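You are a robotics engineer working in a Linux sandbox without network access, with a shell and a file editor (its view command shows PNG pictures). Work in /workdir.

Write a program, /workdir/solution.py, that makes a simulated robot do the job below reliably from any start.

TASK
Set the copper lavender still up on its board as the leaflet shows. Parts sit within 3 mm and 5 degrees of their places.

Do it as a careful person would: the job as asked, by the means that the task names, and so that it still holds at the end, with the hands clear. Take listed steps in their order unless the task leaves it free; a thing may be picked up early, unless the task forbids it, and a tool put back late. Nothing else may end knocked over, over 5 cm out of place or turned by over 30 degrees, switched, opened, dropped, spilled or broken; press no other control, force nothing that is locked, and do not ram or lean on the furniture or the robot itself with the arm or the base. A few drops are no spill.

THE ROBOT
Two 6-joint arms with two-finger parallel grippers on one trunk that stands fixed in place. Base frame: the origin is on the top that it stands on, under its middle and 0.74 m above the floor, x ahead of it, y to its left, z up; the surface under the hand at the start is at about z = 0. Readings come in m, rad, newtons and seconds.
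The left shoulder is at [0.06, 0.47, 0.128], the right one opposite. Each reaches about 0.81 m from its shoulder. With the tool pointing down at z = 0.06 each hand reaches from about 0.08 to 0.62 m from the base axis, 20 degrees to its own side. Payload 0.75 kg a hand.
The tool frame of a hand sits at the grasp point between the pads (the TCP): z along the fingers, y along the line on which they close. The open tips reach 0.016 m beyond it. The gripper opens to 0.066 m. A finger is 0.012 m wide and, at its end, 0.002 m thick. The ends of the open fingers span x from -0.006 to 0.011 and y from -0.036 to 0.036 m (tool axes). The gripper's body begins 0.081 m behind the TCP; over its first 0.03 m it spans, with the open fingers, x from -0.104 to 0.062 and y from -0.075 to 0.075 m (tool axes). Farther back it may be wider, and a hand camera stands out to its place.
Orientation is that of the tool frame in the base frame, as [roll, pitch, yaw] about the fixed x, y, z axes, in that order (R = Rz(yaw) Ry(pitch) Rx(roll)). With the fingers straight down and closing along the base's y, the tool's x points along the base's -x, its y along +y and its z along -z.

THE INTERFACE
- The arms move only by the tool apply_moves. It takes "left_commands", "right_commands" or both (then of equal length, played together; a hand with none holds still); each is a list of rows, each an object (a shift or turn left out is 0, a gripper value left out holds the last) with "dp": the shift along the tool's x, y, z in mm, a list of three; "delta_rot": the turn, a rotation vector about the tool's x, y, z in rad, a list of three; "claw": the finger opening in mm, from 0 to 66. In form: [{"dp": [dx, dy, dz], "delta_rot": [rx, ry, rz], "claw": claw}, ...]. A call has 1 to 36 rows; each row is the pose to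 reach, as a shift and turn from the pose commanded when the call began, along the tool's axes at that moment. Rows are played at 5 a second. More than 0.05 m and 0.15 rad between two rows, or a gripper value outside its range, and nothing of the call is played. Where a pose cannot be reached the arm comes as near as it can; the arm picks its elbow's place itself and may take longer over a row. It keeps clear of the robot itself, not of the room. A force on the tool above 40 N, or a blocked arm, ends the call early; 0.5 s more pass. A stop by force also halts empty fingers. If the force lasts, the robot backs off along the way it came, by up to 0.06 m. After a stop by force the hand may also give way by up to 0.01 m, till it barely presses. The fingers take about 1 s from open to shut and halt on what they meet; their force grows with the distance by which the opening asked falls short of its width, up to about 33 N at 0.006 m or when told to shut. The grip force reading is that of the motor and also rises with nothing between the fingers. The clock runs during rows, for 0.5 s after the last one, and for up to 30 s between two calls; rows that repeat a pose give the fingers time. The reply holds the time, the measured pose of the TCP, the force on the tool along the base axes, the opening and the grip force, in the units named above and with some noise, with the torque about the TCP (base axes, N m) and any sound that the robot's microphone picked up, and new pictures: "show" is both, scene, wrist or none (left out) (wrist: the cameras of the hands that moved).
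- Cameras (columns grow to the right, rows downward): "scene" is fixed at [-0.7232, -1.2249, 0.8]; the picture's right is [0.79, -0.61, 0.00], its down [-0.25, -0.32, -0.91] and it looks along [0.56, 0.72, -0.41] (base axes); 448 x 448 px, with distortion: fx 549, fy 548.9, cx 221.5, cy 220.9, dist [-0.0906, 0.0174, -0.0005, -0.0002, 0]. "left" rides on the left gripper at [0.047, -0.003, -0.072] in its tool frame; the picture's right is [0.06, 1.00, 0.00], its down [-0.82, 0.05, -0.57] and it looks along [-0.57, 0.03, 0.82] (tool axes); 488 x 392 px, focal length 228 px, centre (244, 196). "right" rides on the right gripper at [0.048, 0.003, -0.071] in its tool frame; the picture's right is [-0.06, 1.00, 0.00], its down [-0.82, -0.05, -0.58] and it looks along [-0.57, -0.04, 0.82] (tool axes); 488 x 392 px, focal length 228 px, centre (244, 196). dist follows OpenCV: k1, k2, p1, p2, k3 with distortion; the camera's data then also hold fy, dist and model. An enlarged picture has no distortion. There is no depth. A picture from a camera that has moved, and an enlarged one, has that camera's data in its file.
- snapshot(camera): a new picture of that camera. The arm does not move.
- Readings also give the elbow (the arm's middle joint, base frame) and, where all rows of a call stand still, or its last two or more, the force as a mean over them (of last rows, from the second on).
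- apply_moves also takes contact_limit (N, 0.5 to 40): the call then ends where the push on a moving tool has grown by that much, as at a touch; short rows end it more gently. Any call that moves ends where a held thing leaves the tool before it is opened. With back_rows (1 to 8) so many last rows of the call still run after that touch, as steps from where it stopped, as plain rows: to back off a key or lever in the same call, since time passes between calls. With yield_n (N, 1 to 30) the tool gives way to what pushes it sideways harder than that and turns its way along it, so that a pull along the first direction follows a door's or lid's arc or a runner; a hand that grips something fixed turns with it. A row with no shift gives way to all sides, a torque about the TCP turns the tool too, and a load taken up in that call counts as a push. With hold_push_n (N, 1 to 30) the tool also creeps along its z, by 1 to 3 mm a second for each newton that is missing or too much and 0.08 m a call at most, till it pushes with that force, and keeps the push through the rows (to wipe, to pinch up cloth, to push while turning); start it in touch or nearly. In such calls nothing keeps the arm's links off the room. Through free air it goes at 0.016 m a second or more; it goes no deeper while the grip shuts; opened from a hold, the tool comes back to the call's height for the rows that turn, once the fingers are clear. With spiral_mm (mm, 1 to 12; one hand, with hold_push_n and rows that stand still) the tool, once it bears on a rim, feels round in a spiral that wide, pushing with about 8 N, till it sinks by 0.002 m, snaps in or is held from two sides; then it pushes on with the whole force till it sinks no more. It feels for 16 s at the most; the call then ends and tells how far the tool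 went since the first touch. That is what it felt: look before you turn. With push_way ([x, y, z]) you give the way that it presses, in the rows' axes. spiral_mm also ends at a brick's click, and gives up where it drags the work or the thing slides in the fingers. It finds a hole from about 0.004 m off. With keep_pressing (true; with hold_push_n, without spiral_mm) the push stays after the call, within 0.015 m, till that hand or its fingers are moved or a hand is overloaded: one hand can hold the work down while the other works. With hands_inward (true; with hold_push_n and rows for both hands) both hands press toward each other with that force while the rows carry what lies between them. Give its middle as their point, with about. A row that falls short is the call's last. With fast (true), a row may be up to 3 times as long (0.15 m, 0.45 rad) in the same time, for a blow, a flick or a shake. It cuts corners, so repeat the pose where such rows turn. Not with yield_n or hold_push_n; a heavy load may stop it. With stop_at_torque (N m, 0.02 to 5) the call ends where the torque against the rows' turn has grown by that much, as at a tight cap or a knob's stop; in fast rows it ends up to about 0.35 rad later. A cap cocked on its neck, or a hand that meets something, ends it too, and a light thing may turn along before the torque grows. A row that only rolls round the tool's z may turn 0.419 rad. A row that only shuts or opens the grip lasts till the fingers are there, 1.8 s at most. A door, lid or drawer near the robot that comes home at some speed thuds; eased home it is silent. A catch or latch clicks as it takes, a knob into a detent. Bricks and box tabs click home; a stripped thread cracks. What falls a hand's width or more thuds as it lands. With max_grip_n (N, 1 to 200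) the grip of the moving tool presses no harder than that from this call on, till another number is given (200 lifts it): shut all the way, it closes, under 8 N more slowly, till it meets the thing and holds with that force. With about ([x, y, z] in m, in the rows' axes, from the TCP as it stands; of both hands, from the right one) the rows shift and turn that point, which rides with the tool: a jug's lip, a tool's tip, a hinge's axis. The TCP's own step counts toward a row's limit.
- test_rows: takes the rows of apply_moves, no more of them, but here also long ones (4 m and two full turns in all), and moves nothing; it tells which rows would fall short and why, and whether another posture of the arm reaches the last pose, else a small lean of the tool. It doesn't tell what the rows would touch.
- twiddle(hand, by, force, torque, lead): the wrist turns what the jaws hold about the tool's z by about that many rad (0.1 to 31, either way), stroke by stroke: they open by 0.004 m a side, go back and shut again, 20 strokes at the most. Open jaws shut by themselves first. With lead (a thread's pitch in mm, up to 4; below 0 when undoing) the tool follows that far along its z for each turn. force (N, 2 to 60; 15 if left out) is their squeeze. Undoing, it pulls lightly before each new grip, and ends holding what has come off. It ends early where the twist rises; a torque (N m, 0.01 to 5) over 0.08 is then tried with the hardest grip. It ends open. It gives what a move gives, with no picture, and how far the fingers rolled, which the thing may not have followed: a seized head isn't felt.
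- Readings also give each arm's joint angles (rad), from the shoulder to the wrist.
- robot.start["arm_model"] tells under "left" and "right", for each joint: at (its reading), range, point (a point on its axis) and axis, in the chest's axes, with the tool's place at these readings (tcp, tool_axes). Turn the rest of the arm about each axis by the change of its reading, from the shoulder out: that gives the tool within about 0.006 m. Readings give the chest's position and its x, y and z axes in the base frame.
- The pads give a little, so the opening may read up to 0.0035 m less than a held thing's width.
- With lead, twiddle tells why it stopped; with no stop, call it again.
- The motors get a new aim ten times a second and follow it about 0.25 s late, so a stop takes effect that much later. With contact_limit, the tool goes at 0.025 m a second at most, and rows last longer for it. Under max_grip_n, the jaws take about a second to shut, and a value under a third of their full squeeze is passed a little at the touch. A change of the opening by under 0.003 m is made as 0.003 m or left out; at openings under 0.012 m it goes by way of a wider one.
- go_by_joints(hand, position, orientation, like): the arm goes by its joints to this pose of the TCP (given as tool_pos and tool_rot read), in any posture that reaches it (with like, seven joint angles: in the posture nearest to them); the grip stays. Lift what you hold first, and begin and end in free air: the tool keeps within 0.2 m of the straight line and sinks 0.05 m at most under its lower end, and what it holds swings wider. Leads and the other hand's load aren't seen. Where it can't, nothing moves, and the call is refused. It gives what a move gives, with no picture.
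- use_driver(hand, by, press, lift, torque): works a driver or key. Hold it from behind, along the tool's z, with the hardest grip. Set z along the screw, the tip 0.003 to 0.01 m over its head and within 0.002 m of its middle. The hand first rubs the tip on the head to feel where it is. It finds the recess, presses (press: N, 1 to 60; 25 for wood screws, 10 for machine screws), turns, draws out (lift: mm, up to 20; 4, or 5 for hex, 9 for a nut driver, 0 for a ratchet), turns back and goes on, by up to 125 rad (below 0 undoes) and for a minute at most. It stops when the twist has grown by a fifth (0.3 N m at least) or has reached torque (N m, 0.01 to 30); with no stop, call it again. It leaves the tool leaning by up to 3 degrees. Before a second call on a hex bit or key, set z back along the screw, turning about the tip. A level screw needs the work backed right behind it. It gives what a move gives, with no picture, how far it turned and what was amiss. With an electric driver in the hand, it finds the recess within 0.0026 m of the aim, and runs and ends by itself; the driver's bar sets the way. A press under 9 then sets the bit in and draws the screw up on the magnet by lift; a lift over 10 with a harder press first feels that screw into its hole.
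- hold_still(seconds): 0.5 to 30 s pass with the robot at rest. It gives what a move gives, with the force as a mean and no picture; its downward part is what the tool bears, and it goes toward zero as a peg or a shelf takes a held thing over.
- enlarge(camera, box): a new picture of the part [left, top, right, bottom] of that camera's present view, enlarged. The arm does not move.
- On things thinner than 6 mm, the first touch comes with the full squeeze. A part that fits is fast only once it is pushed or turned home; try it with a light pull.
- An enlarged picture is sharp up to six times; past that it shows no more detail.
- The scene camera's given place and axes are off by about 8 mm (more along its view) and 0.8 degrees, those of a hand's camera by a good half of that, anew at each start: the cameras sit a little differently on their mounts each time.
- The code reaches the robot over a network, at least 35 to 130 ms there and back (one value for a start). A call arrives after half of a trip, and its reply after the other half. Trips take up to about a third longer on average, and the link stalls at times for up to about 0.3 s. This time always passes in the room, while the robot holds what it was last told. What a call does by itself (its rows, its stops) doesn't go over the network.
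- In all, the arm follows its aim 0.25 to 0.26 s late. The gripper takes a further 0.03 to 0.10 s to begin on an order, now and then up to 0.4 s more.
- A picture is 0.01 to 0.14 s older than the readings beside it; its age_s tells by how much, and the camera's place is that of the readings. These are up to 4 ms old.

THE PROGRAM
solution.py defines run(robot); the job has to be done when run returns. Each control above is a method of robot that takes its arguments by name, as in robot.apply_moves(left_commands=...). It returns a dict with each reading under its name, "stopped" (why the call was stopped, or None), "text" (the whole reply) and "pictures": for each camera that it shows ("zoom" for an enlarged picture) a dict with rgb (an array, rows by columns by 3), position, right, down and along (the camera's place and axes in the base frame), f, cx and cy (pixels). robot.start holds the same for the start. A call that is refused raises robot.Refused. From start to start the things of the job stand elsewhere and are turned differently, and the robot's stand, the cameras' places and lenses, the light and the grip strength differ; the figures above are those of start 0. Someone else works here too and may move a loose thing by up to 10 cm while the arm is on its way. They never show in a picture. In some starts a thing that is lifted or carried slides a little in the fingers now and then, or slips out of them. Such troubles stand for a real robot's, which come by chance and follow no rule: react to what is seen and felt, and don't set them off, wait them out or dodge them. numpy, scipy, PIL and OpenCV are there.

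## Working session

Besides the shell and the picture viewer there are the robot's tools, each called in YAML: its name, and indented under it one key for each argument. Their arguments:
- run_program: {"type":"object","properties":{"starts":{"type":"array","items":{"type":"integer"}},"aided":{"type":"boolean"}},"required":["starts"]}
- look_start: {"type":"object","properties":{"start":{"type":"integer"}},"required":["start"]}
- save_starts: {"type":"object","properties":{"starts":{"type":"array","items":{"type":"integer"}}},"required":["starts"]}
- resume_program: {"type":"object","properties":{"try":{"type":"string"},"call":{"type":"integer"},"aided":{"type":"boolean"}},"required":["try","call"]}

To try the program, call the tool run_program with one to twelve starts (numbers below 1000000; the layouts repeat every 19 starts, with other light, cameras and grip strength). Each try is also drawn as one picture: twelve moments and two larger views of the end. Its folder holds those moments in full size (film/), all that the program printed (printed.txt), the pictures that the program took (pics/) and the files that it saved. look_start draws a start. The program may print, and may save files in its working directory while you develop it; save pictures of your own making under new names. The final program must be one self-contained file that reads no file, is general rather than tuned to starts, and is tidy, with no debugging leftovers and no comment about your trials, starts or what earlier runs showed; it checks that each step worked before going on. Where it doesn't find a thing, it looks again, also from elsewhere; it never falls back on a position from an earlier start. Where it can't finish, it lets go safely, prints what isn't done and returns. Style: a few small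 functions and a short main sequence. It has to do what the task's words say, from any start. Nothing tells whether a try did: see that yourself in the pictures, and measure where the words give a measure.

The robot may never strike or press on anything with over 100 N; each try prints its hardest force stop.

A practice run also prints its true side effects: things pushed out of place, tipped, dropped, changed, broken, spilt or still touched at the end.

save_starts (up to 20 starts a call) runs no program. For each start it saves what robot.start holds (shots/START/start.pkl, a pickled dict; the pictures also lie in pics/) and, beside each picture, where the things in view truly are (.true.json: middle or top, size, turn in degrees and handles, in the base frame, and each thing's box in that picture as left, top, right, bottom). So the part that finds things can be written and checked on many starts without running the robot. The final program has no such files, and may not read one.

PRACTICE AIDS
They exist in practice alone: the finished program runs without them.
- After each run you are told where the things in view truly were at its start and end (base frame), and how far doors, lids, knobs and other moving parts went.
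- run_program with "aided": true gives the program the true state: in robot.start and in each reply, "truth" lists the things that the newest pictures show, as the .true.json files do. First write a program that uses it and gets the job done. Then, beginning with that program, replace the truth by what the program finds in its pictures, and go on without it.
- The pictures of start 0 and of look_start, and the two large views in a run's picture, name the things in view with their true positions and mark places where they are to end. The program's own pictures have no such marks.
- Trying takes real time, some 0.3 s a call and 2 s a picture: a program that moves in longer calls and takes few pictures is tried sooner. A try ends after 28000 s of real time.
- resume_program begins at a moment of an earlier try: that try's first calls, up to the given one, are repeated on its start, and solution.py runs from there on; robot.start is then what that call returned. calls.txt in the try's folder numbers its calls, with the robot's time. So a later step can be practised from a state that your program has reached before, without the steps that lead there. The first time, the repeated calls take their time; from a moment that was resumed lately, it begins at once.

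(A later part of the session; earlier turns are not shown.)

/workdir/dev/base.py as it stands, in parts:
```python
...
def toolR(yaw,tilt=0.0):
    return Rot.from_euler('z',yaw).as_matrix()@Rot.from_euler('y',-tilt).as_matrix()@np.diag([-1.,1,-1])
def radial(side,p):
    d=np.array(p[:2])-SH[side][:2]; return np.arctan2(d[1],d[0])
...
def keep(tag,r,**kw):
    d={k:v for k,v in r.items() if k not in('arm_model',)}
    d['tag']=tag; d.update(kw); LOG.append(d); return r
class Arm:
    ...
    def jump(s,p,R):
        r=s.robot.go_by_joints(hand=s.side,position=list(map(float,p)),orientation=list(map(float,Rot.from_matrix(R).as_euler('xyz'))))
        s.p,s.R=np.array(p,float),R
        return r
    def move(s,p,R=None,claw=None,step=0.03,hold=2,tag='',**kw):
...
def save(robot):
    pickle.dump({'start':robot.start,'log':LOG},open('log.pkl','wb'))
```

```bash
cd /workdir && cat > dev/kin.py <<'E'
import numpy as np
from scipy.spatial.transform import Rotation as Rot
SH={'left':np.array([0.06,0.47,0.128]),'right':np.array([0.06,-0.47,0.128])}
def Rz(a): c,s=np.cos(a),np.sin(a); return np.array([[c,-s,0],[s,c,0],[0,0,1.]])
def Ry(a): c,s=np.cos(a),np.sin(a); return np.array([[c,0,s],[0,1.,0],[-s,0,c]])
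def Rx(a): c,s=np.cos(a),np.sin(a); return np.array([[1.,0,0],[0,c,-s],[0,s,c]])
UP=np.array([0.05955,0,0.3]); FORE=0.3; HAND=0.1998
def fk(side,q,full=False):
    R1=Rz(q[0]); R2=R1@Ry(q[1]); e=SH[side]+R2@UP; R3=R2@Ry(q[2]); w=e+R3[:,2]*FORE
    R4=R3@Rz(q[3]); R5=R4@Ry(q[4]); R=R5@Rz(q[5]); p=w+R[:,2]*HAND
    if full: return p,R,[SH[side],SH[side],e,w,w,w],[R1[:,2],R1[:,1],R1[:,1],R3[:,2],R4[:,1],R[:,2]]
    return p,R
def ik(side,p,R):
    w=p-R[:,2]*HAND-SH[side]; a=np.arctan2(w[1],w[0]); r=np.hypot(w[0],w[1]); d=np.hypot(r,w[2]); L=np.linalg.norm(UP)
    up=np.arctan2(r,w[2])-np.arccos(np.clip((L*L+d*d-FORE**2)/(2*L*d),-1,1))
    q2=up-np.arctan2(UP[0],UP[2]); q3=np.arctan2(r-L*np.sin(up),w[2]-L*np.cos(up))-q2
    M=(Rz(a)@Ry(q2+q3)).T@R
    return np.array([a,q2,q3,np.arctan2(M[1,2],M[0,2]),np.arccos(np.clip(M[2,2],-1,1)),np.arctan2(M[2,1],-M[2,0])])
def readq(r,side):
    j=r[side+'_joint angles']; s=-1 if side=='left' else 1
    return np.array([s*j[0],j[1],j[3],s*j[4],j[5],s*j[6]])
def readpose(r,side):
    return np.array(r[side+'_tool_pos']),Rot.from_euler('xyz',r[side+'_tool_rot']).as_matrix()
E
cat > dev/a2.py <<'E'
import pickle,sys; sys.path.insert(0,'dev')
from kin import *
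np.set_printoptions(precision=1,suppress=True,linewidth=200)
D=pickle.load(open('runs/005_start0/log.pkl','rb'))
L=D['log']
for s in SH:
    E=[];C=[]
    for r in L:
        if r['side']==s and r['tag']=='cal':
            p,R=readpose(r,s); q=readq(r,s); p2,R2=fk(s,q)
            E.append([*(p2-p)*1000,*(ik(s,p,R)-q)*1000])
            c=r['pictures'][s]; Rc=np.array([c['right'],c['down'],c['along']]).T
            C.append([*R.T@(c['position']-p)*1000,*Rot.from_matrix(R.T@Rc).as_rotvec()*1000])
    E=np.array(E);print(E.mean(0),E.std(0)); print(np.mean(C,0),np.std(C,0))
s='left'
prev=None
for r in L:
    if r['side']==s and r['tag'] in('cal','step1'):
        q=ik(s,*readpose(r,s)); qc=ik(s,r['cmd_p'],r['cmd_R'])
        if prev is not None: print(r['tag'],'dqc',(qc-prev)*1000,'err',(q-qc)*1000, 'q',np.degrees(q[1:3]))
        prev=qc
E
python3 dev/a2.py
```

```text
[-0.   0.  -0.1  0.1 -0.2 -0.  -0.2 -0.2 -0.8] [0.3 0.2 0.4 0.8 1.  1.1 0.8 1.3 0.8]
[  46.8   -3.   -70.9 -490.  -461.4 1460. ] [0.2 0.4 0.2 0.9 0.7 0.6]
[-0.1 -0.  -0.1 -0.1 -0.2 -0.2 -0.3 -0.2  1.1] [0.3 0.2 0.3 0.8 0.8 0.9 0.8 0.9 1. ]
[  47.5    3.   -72.1 -469.7 -497.9 1574.8] [0.2 0.2 0.2 0.7 0.8 0.7]
cal dqc [-171.9  483.  -962.7   -0.   722.5    0. ] err [ 0.7  1.5 16.1  1.9 -4.5 -3.2] q [20.1 57.9]
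cal dqc [  78.  -293.6  640.1    0.  -366.5   -0. ] err [-2.9 35.8 -2.1  0.4  7.4  0.7] q [ 5.3 93.6]
cal dqc [-124.3  304.3 -386.4   -0.   168.1    0. ] err [ 1.9  0.1 21.  -1.6 -6.  -4.5] q [20.6 72.8]
cal dqc [ 119.6  -41.3  -21.1    0.  -261.    -0. ] err [-0.7 46.2  8.6 -0.  12.5  2.3] q [20.9 70.8]
cal dqc [145.7 -38.7  -5.   -0.  360.5   0. ] err [-2.  41.2  3.9 -3.6 -2.5 -0.4] q [18.4 70.3]
cal dqc [-144.4 -279.4  384.7   -0.   -32.8   -0. ] err [ 2.4 33.4 -0.8  0.7  1.5  1.7] q [ 2.  92.1]
cal dqc [  77.7  -25.6   20.    -0.  -355.     0. ] err [-4.8 29.4  7.   1.1  0.4 -2. ] q [ 0.3 93.6]
cal dqc [-203.4  340.7 -420.5    0.   464.5    0. ] err [ 5.6 -0.2 21.5 -0.6 -7.2 -2.8] q [18.1 70.4]
cal dqc [ 228.8 -189.7  208.5   -0.  -107.7   -0. ] err [-0.8 34.4  2.   1.6  4.7 -0.3] q [ 9.2 81.2]
cal dqc [ -39.1  117.5 -107.7    0.  -231.7    0. ] err [ 3.2  6.  10.6 -3.6  9.3  0.3] q [14.3 75.5]
cal dqc [-104.8 -343.5  363.5   -0.   -35.4   -0. ] err [-5.  34.3 -5.1  2.4  0.  -4. ] q [-3.8 95.5]
cal dqc [  8.7 239.8 -98.5  -0.  176.2   0. ] err [-8.2  0.2 19.   3.  -7.5 -8.2] q [ 8.  91.2]
cal dqc [ 190.9  -26.6 -259.8   -0.   110.8    0. ] err [-6.6 32.5 18.7  1.9 -4.8 -4.4] q [ 8.4 76.3]
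cal dqc [-142.1  337.4 -200.3    0.  -212.4   -0. ] err [-0.6  7.2 15.6  0.5  2.9 -6.5] q [26.2 64.7]
cal dqc [ 161.9 -406.9  605.7   -0.  -128.1    0. ] err [-5.5 36.6 -4.   2.   4.4 -4.1] q [ 4.6 98.2]
cal dqc [ -47.6 -136.9 -108.7    0.    64.1   -0. ] err [ 3.5 36.3 11.9 -3.4 -2.8 -0.3] q [-3.2 92.9]
cal dqc [-221.3  137.1   20.3    0.   -85.3    0. ] err [-0.1 -1.9  8.6  2.1  6.7 -2.7] q [ 2.4 93.9]
cal dqc [  96.6  285.  -611.8   -0.   368.7   -0. ] err [-4.6  0.2 17.7  2.1 -4.4 -3. ] q [18.9 59.4]
cal dqc [ -28.6 -172.   310.9   -0.    87.6   -0. ] err [-0.8 41.5 -5.5  3.5  2.  -1.3] q [11.4 75.8]
cal dqc [ -40.   252.5 -358.2    6.4   51.2 -467.8] err [-1.4  5.7 14.8  0.5 -2.4 -0.5] q [23.8 56.5]
cal dqc [195.5 -87.5 268.4 -42.2 -91.9  30.4] err [-3.7 41.3 -1.7  2.2  2.8 -4.5] q [20.8 70.9]
cal dqc [ -56.3 -298.   230.1  119.4  -46.5 -705.6] err [ 0.1 33.7  1.6 -3.9 -3.3 -1.7] q [ 3.3 84.3]
cal dqc [  86.5  194.9 -207.4 -189.9  238.8  625.6] err [-0.4 -0.1 18.1 -0.5 -5.  -3. ] q [12.5 73.3]
cal dqc [-253.7  304.2 -240.5  163.2 -338.2  -67.1] err [ 0.   6.   9.8 -3.1 10.2 -2. ] q [30.3 59.1]
cal dqc [  91.3 -518.6  588.1  -81.  -166.   716.3] err [-3.3 33.9  2.1 -0.3  0.5 -3.7] q [ 2.2 92.3]
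cal dqc [  -81.3   407.6  -452.2   -44.4   256.3 -1302.1] err [ 2.4  6.7 12.3 -0.2 -2.8  4. ] q [24. 67.]
cal dqc [ 226.9   66.  -306.5    5.7  304.5  587. ] err [ -1.9  -1.8  16.6  -2.6  -0.9 -10.4] q [27.3 49.7]
cal dqc [-134.2 -438.1  848.1  155.4 -506.5 -959.4] err [ 7.8 34.7 -0.2 -7.5  3.7  6.8] q [ 4.3 97.3]
cal dqc [ -30.6  203.5 -353.4  -99.9  175.3 1221.3] err [ 0.7  2.  14.5  3.3 -3.  -5.6] q [14.1 77.9]
cal dqc [-124.6   11.3 -272.3   20.3  153.1  175.7] err [ 1.2  1.4 16.3 -2.6 -2.2 -5.6] q [14.7 62.4]
cal dqc [  92.    98.8  218.6  -12.9 -234.5  122.8] err [-3.3 -2.3 11.9  1.3  0.4 -6. ] q [20.1 74.7]
cal dqc [   32.5  -242.7   140.3    76.     82.  -1250.6] err [-0.4 35.7 -2.4 -4.3 -1.4  4.9] q [ 8.4 81.9]
cal dqc [ 110.   344.4 -583.6  -61.2  241.8  665.7] err [-1.5 -2.5 21.9  1.8 -6.9 -0.7] q [25.9 49.9]
cal dqc [ -14.1 -141.4  162.4   54.1  185.6  956.8] err [ 0.8 35.6  6.5 -0.5 -8.1 -4.2] q [20.  58.3]
cal dqc [-222.8  107.8  -66.5  -61.1 -151.  -247.5] err [ 1.7  0.8 17.   1.2  4.7  5.4] q [24.2 55.1]
cal dqc [ 149.1  -43.1  330.9   -7.9 -363.9 -101.5] err [-0.5 35.7  7.2 -0.2  3.1  7.7] q [23.7 73.5]
step1 dqc [ 1.4 -5.   7.8  0.  -2.8  1.4] err [-2.4 27.3 11.   0.7 -3.3  0.8] q [23.  74.2]
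step1 dqc [ 1.4 -5.   7.7  0.  -2.7  1.4] err [-2.5 32.   3.7  0.7 -0.7  0.6] q [23.  74.2]
step1 dqc [ 1.4 -4.9  7.6  0.  -2.7  1.4] err [-1.2 37.4 -0.5 -0.3  3.1  2. ] q [23.  74.4]
step1 dqc [ 1.4 -4.9  7.6  0.  -2.7  1.4] err [-2.  40.7  1.7  0.9  1.6  0.1] q [22.9 74.9]
step1 dqc [ 1.4 -4.9  7.5  0.  -2.6  1.4] err [-2.8 44.  -4.   0.9  4.  -0.7] q [22.8 75. ]
step1 dqc [ 1.4 -4.9  7.5  0.  -2.6  1.4] err [-2.2 43.4 -2.6  1.   3.1 -0. ] q [22.5 75.5]
step1 dqc [ 1.4 -4.9  7.4  0.  -2.6  1.4] err [-1.9 39.9  4.1 -1.1 -0.   0.5] q [22.  76.4]
step1 dqc [ 1.4 -4.8  7.4  0.  -2.5  1.4] err [-2.4 43.1 -0.7 -1.1  1.6 -0. ] q [21.9 76.5]
step1 dqc [-1.4  4.8 -7.4  0.   2.5 -1.4] err [-1.  37.8  7.1 -1.1 -0.9  1.3] q [21.9 76.5]
step1 dqc [-1.4  4.9 -7.4  0.   2.6 -1.4] err [ 0.3 31.  16.5 -1.1 -6.5  3.7] q [21.8 76.6]
step1 dqc [-1.4  4.9 -7.5  0.   2.6 -1.4] err [ 1.7 25.9 18.1 -2.2 -8.   5.1] q [21.8 76.3]
step1 dqc [-1.4  4.9 -7.5  0.   2.6 -1.4] err [ 1.  21.7 18.1 -1.2 -5.8  5.4] q [21.8 75.9]
step1 dqc [-1.4  4.9 -7.6  0.   2.7 -1.4] err [ 1.4 17.2 17.5  0.7 -6.7  5.5] q [21.8 75.4]
step1 dqc [-1.4  4.9 -7.6  0.   2.7 -1.4] err [ 0.9 11.3 18.9  0.8 -6.2  6. ] q [21.8 75. ]
step1 dqc [-1.4  5.  -7.7  0.   2.7 -1.4] err [ 0.3  5.8 20.8 -0.5 -7.7  4.5] q [21.7 74.7]
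step1 dqc [-1.4  5.  -7.8  0.   2.8 -1.4] err [ 1.4  1.9 18.5 -0.5 -4.4  5.7] q [21.8 74.1]
step1 dqc [-1.4  5.  -7.8  0.   2.8 -1.4] err [ 2.2  3.2 13.8 -0.5 -3.   6.5] q [22.2 73.4]
step1 dqc [-1.4  5.  -7.9  0.   2.8 -1.4] err [ 2.7  2.4 16.3 -0.5 -4.8  7. ] q [22.4 73.1]
step1 dqc [-1.4  5.1 -7.9  0.   2.9 -1.4] err [ 3.1  2.7 15.6 -0.5 -4.3  7.3] q [22.7 72.6]
step1 dqc [-1.4  5.1 -8.   0.   2.9 -1.4] err [ 3.3  1.9 16.2 -0.6 -4.1  7.5] q [23.  72.2]
step1 dqc [-1.4  5.1 -8.1  0.   2.9 -1.4] err [ 3.5  2.6 15.   0.6 -5.6  8.7] q [23.3 71.7]
step1 dqc [-1.3  5.2 -8.1  0.   3.  -1.3] err [ 3.6  0.6 19.1  0.6 -7.7  8.8] q [23.5 71.4]
step1 dqc [-1.3  5.2 -8.2  0.   3.  -1.3] err [ 2.9  2.3 18.2  0.6 -8.4  8.1] q [23.9 70.9]
step1 dqc [-1.3  5.2 -8.3  0.   3.1 -1.3] err [ 2.5  5.3 11.4  0.5 -2.7  6.7] q [24.3 70. ]
step1 dqc [ 1.3 -5.2  8.3  0.  -3.1  1.3] err [ 1.  10.3  3.7  0.5 -0.   5.2] q [24.3 70.1]
step1 dqc [ 1.3 -5.2  8.2  0.  -3.   1.3] err [-0.2 15.5  1.9 -0.5  1.6  4.1] q [24.3 70.4]
step1 dqc [ 1.3 -5.2  8.1  0.  -3.   1.3] err [-1.1 20.6  3.3 -0.7  0.1  3.1] q [24.3 71. ]
step1 dqc [ 1.4 -5.1  8.1  0.  -2.9  1.4] err [-0.7 25.2  3.1 -0.7 -0.4  2.6] q [24.3 71.4]
step1 dqc [ 1.4 -5.1  8.   0.  -2.9  1.4] err [-0.7 29.2  3.4  0.4  0.4  2.5] q [24.2 71.9]
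step1 dqc [ 1.4 -5.1  7.9  0.  -2.9  1.4] err [-2.5 35.1  0.3  0.3  2.6 -0.3] q [24.3 72.2]
step1 dqc [ 1.4 -5.   7.9  0.  -2.8  1.4] err [-2.5 39.7  3.7  0.4  1.6  0.7] q [24.3 72.8]
step1 dqc [ 1.4 -5.   7.8  0.  -2.8  1.4] err [-2.8 44.4 -3.5  0.4  4.2  0.4] q [24.2 72.9]
```

```bash
cd /workdir && cat > dev/p2.py <<'E'
def pix(c,X):
    d=np.array(X)-c['position']; return np.array([c['cx']+c['f']*(d@c['right'])/(d@c['along']),c['cy']+c['f']*(d@c['down'])/(d@c['along'])]),d@c['along']
def view(a,X,size,tag,elev=90,dist=0.2,off=0.1,yaw=None):
    X=np.array(X); yaw=radial(a.side,X) if yaw is None else yaw
    ang=np.radians(90-elev); R=toolR(yaw,ang-off)
    cam=X-dist*np.array([np.cos(yaw)*np.sin(ang),np.sin(yaw)*np.sin(ang),-np.cos(ang)])
    p=cam-R@[0.047,0,-0.072]+[0,0,0.01]
    hi=max(a.p[2],p[2],0.2)
    a.move([*a.p[:2],hi],hold=0); a.move([*p[:2],hi],R,hold=0)
    r=a.move(p,R,show='wrist',tag=tag,hold=3)
    c=r['pictures'][a.side]; uv,d=pix(c,X); h=max(33,size*0.62*c['f']/d+12)
    box=[int(np.clip(x,0,m)) for x,m in zip([uv[0]-h*1.245,uv[1]-h,uv[0]+h*1.245,uv[1]+h],[488,392,488,392])]
    keep(tag+' zoom',a.robot.enlarge(camera=a.side,box=box),side=a.side,X=X)
def run(robot):
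    A={s:Arm(robot,s) for s in SH}
    T={t['name'].split()[-1]:t for t in robot.start['truth']}
    park={'left':[0.25,0.35,0.25],'right':[0.25,-0.35,0.28]}
    for s in SH: A[s].jump(park[s],toolR(0))
    a=A['left']
    for n in ['burner','ring','boiler','column','sieve','head']:
        t=T[n]
        view(a,t['centre'],max(t['size']),n,80,0.2,0.2)
        view(a,t['centre'],max(t['size']),n,50,0.25,0.6)
    view(a,[0.265,0.06,0.015],0.1,'rings',85,0.2,0.15)
    view(a,[0.265,0.06,0.015],0.1,'rings',45,0.25,0.7)
    view(a,[0.27,-0.085,0.05],0.1,'stand',35,0.25,0.8)
    a.move(park['left'],toolR(0))
    a=A['right']
    for n in ['flask','cooler']:
        t=T[n]
        view(a,t['centre'],max(t['size']),n,80,0.22,0.2,yaw=1.0)
    view(a,[0.27,-0.085,0.05],0.1,'stand',85,0.2,0.15)
    view(a,[0.27,-0.1,0.04],0.12,'stand',35,0.25,0.8,yaw=0.2)
    view(a,[0.27,-0.156,0.015],0.05,'small',80,0.2,0.2)
    view(a,[0.27,-0.156,0.015],0.05,'small',40,0.25,0.7)
    t=T['pipe']
    view(a,t['centre'],0.17,'pipe',25,0.25,0.9,yaw=0.1)
    view(a,t['centre'],0.17,'pipe',75,0.26,0.3,yaw=0.1)
    save(robot)
E
cat dev/base.py dev/p2.py > solution.py
```

```text
(no output)
```

run_program:
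  starts: [0]
  aided: true

```text
start 0: the program ran to its end; ended at 117 s after 95 calls; force stops 0; side effects: none; picture: runs/006_start0/film.png
truly, at the start (base frame, m): spirit burner middle [0.15, 0.131, 0.016], turned -56.0 degrees; iron stove ring middle [0.139, 0.24, 0.024], turned 81.0 degrees; copper boiler middle [0.385, 0.163, 0.032], turned -178.0 degrees; copper column middle [0.221, 0.362, 0.025], turned -93.0 degrees; lavender sieve middle [0.386, -0.001, 0.017], turned -153.0 degrees; copper onion head middle [0.438, 0.325, 0.031], turned -102.0 degrees; blue glass flask middle [0.144, -0.172, 0.02], turned -168.0 degrees; copper cooler middle [0.036, -0.297, 0.046], turned 45.0 degrees; swan neck pipe middle [0.422, -0.245, 0.077], turned -83.0 degrees; pipe holder middle [0.422, -0.245, 0.045], turned -83.0 degrees; leaflet middle [0.599, 0.025, 0.133], turned -89.0 degrees
truly, at the end (base frame, m): spirit burner middle [0.15, 0.131, 0.016], turned -56.0 degrees; iron stove ring middle [0.139, 0.24, 0.024], turned 81.0 degrees; copper boiler middle [0.385, 0.163, 0.032], turned -178.0 degrees; copper column middle [0.221, 0.362, 0.025], turned -93.0 degrees; lavender sieve middle [0.386, -0.001, 0.017], turned -153.0 degrees; copper onion head middle [0.438, 0.325, 0.031], turned -102.0 degrees; blue glass flask middle [0.144, -0.172, 0.02], turned -168.0 degrees; copper cooler middle [0.036, -0.297, 0.046], turned 45.0 degrees; swan neck pipe middle [0.422, -0.245, 0.077], turned -83.0 degrees; pipe holder middle [0.422, -0.245, 0.045], turned -83.0 degrees; leaflet middle [0.599, 0.025, 0.133], turned -89.0 degrees
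```

```bash
cd /workdir && cat > dev/mz.py <<'E'
import pickle,sys,cv2,numpy as np
L=pickle.load(open(sys.argv[1]+'/log.pkl','rb'))['log']
ims=[]
for i,r in enumerate(L):
    if 'zoom' in r.get('pictures',{}):
        im=r['pictures']['zoom']['rgb'][:,:,::-1].copy(); im=cv2.resize(im,(488,392)); cv2.putText(im,f"{i} {r['tag']}",(5,20),0,0.6,(255,0,0),2); ims.append(im)
while len(ims)%12: ims.append(ims[0]*0)
for k in range(len(ims)//12):
    cv2.imwrite(f'view/z{k}.png',np.vstack([np.hstack(ims[k*12+i*4:k*12+i*4+4]) for i in range(3)]))
print(len(ims))
E
python3 dev/mz.py runs/006_start0
```

```text
24
```

View /workdir/view/z0.png

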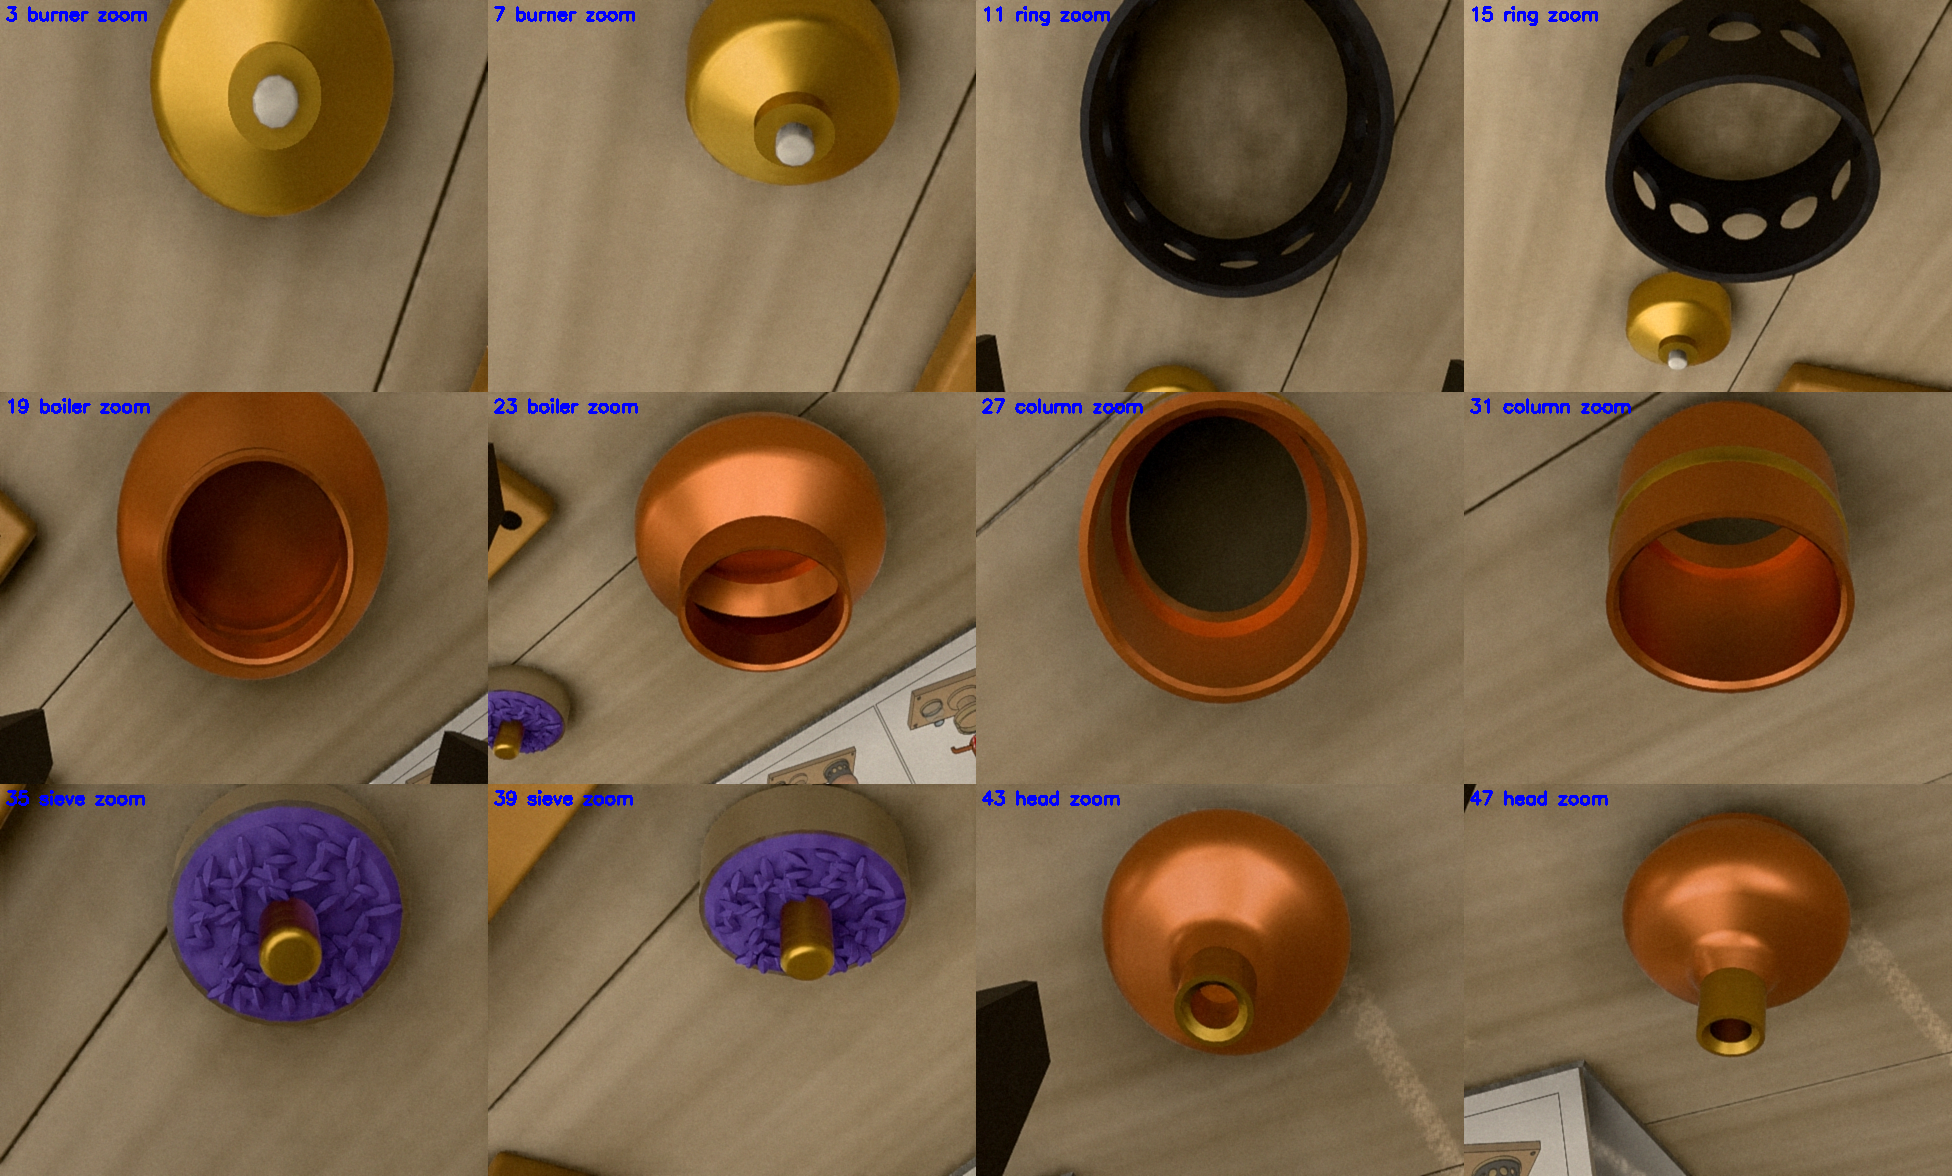

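View /workdir/view/z1.png

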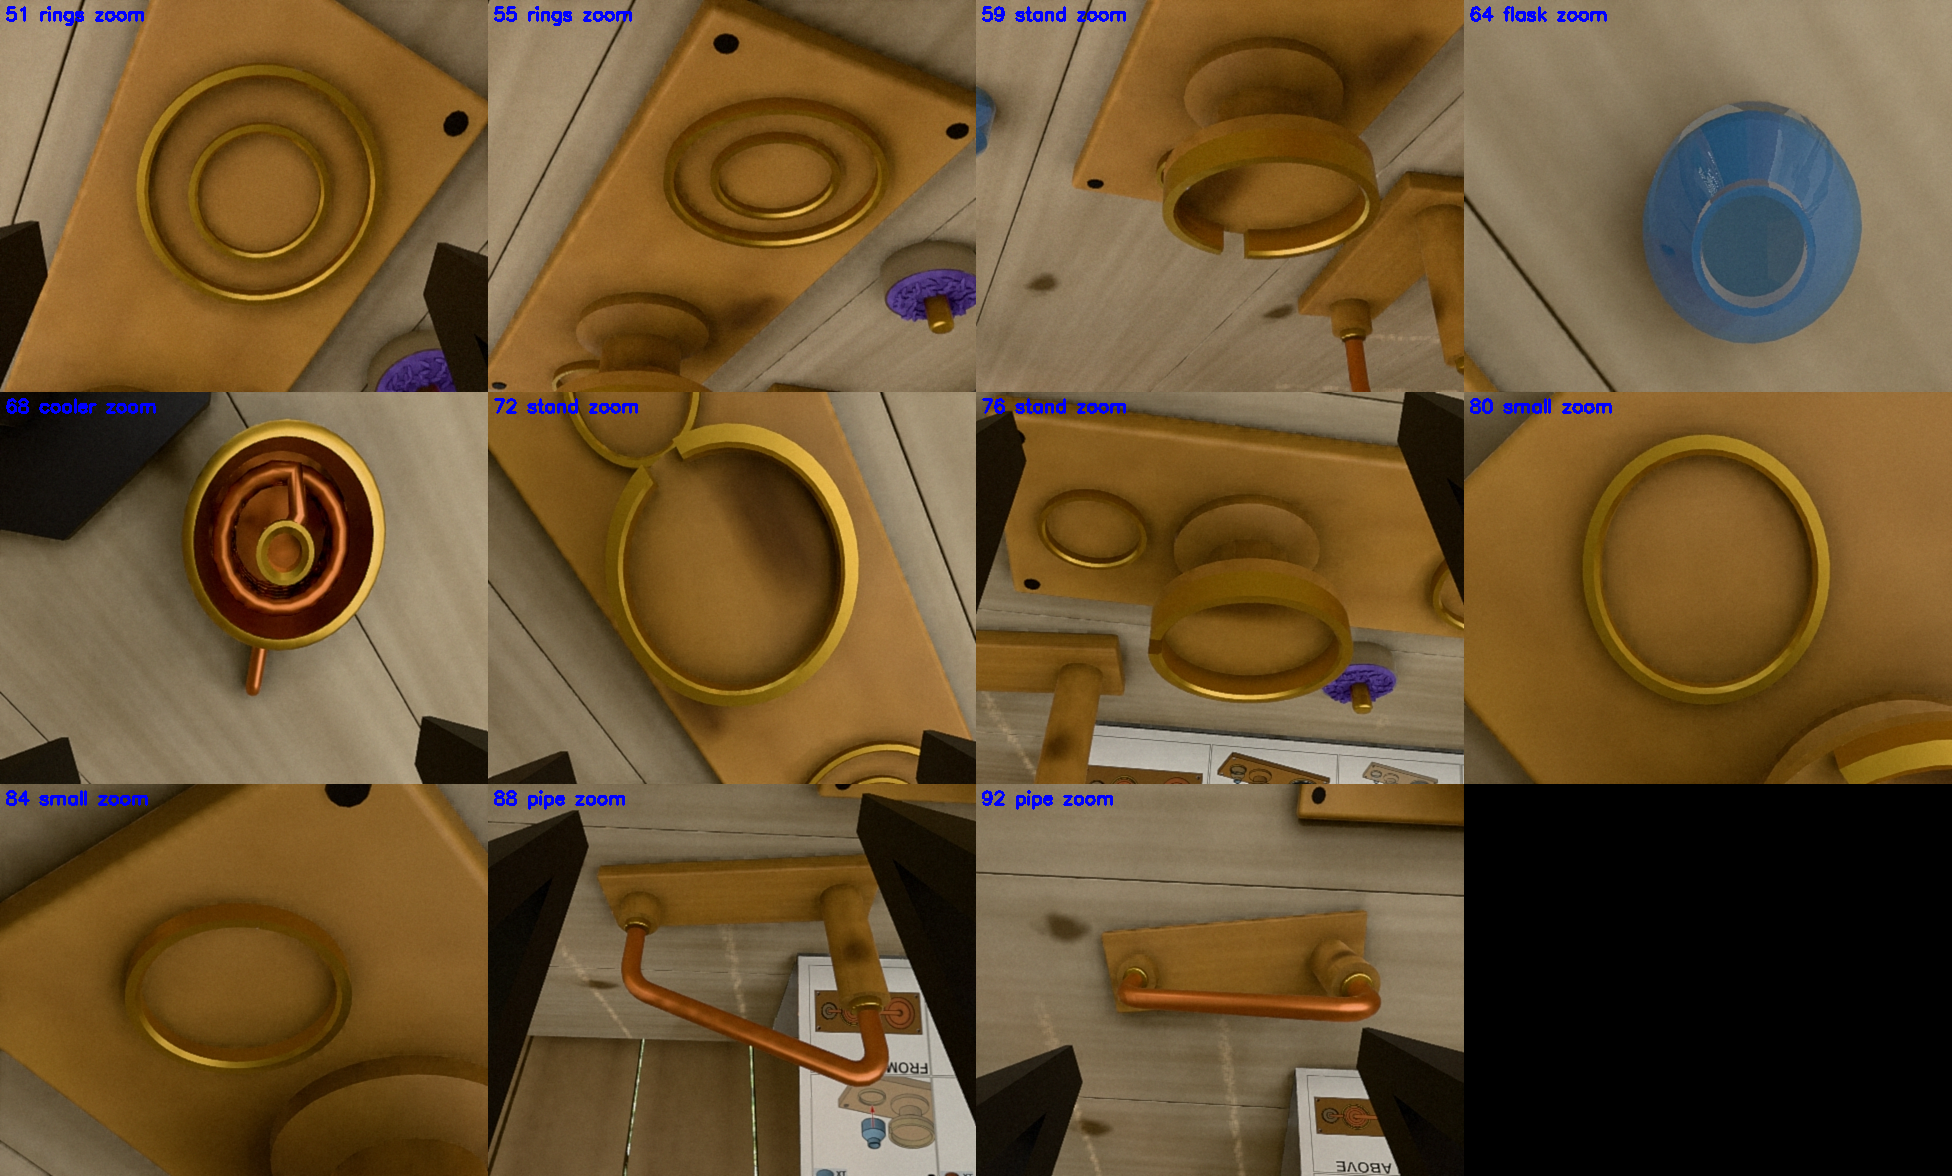

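```bash
cd /workdir && cat > dev/a3.py <<'E'
import pickle,sys,cv2; sys.path.insert(0,'dev')
from kin import *
np.set_printoptions(precision=1,suppress=True,linewidth=200)
def screws(rgb):
    im=rgb.astype(np.float32); g=im[...,0]*0.7+im[...,1]*0.3
    bg=cv2.morphologyEx(g,cv2.MORPH_CLOSE,cv2.getStructuringElement(cv2.MORPH_ELLIPSE,(21,21)))
    m=(g<0.45*bg).astype(np.uint8)
    n,lab,st,cen=cv2.connectedComponentsWithStats(m)
    out=[]
    for i in range(1,n):
        x,y,w,h,a=st[i]
        if a<8 or a>400 or a<0.55*w*h or max(w,h)>2.6*min(w,h) or x<4 or y<4 or x+w>g.shape[1]-4 or y+h>g.shape[0]-4: continue
        sl=np.s_[y-4:y+h+4,x-4:x+w+4]; mm=(lab[sl]==i).astype(np.uint8)
        d2=cv2.dilate(mm,np.ones((3,3)),iterations=2); ring=(cv2.dilate(d2,np.ones((3,3)))>0)&(d2==0)
        c=im[sl][ring]; sat=(c[:,0]-c[:,2])/(c[:,0]+1)
        if np.percentile(sat,20)<0.45 or np.percentile(g[sl][ring],10)<0.55*np.median(g[sl][ring]): continue
        hi=np.median(g[sl][ring]); lo=g[sl][mm>0].min()
        wt=np.clip((0.8*hi-g[sl])/(0.8*hi-(lo+0.2*(hi-lo))),0,1)*d2
        yy,xx=np.mgrid[sl]
        out.append([(wt*xx).sum()/wt.sum(),(wt*yy).sum()/wt.sum(),wt.sum()])
    return np.array(out).reshape(-1,3)
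if __name__=='__main__':
    L=pickle.load(open('runs/005_start0/log.pkl','rb'))['log']
    ims=[]
    for r in L:
        s=r['side']
        if s in r.get('pictures',{}):
            c=r['pictures'][s]; S=screws(c['rgb']); im=c['rgb'][:,:,::-1].copy()
            P=[]
            for u,v,a in S:
                d=c['along']+c['right']*(u-c['cx'])/c['f']+c['down']*(v-c['cy'])/c['f']
                t=(0.015-c['position'][2])/d[2]; P.append((c['position']+t*d)[:2]*1000)
                cv2.circle(im,(int(u),int(v)),9,(255,0,0),2)
            if len(ims)%6==0: print(s,np.round(P).tolist())
            ims.append(im)
    sel=ims[0:36:6]+ims[49:85:6]
    cv2.imwrite('view/a.png',cv2.resize(np.vstack([np.hstack(sel[i*4:i*4+4]) for i in range(3)]),None,fx=0.7,fy=0.7,interpolation=cv2.INTER_AREA))
E
python3 dev/a3.py
```

```text
left [[217.0, 114.0], [310.0, 124.0], [195.0, -196.0], [759.0, 7035.0]]
left [[218.0, 119.0], [313.0, 127.0], [269.0, -142.0], [1082.0, -162.0]]
left [[218.0, 118.0], [271.0, -146.0]]
left [[-387.0, -3256.0]]
left [[307.0, 122.0], [320.0, -164.0], [1071.0, 106.0], [1102.0, 6.0], [615.0, -1211.0], [635.0, -1248.0]]
left [[306.0, 130.0]]
left [[312.0, 120.0], [448.0, 17.0], [235.0, -172.0], [78.0, -651.0]]
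left [[311.0, 121.0], [234.0, -172.0]]
left [[312.0, 120.0], [177.0, -115.0], [459.0, 9.0]]
right [[221.0, -191.0], [319.0, -191.0], [322.0, 118.0], [1009.0, -14.0]]
right [[219.0, -189.0], [317.0, -189.0], [270.0, 1568.0]]
right [[220.0, 113.0], [321.0, 112.0], [430.0, 90.0], [440.0, 268.0]]
right [[221.0, -187.0], [317.0, -188.0], [416.0, 240.0]]
right [[221.0, -191.0], [319.0, -192.0], [942.0, 13.0]]
right [[220.0, -188.0], [317.0, -189.0]]
right [[320.0, 112.0], [1021.0, 287.0], [1025.0, 298.0]]
right [[321.0, 112.0], [463.0, 317.0], [116.0, 767.0]]
```

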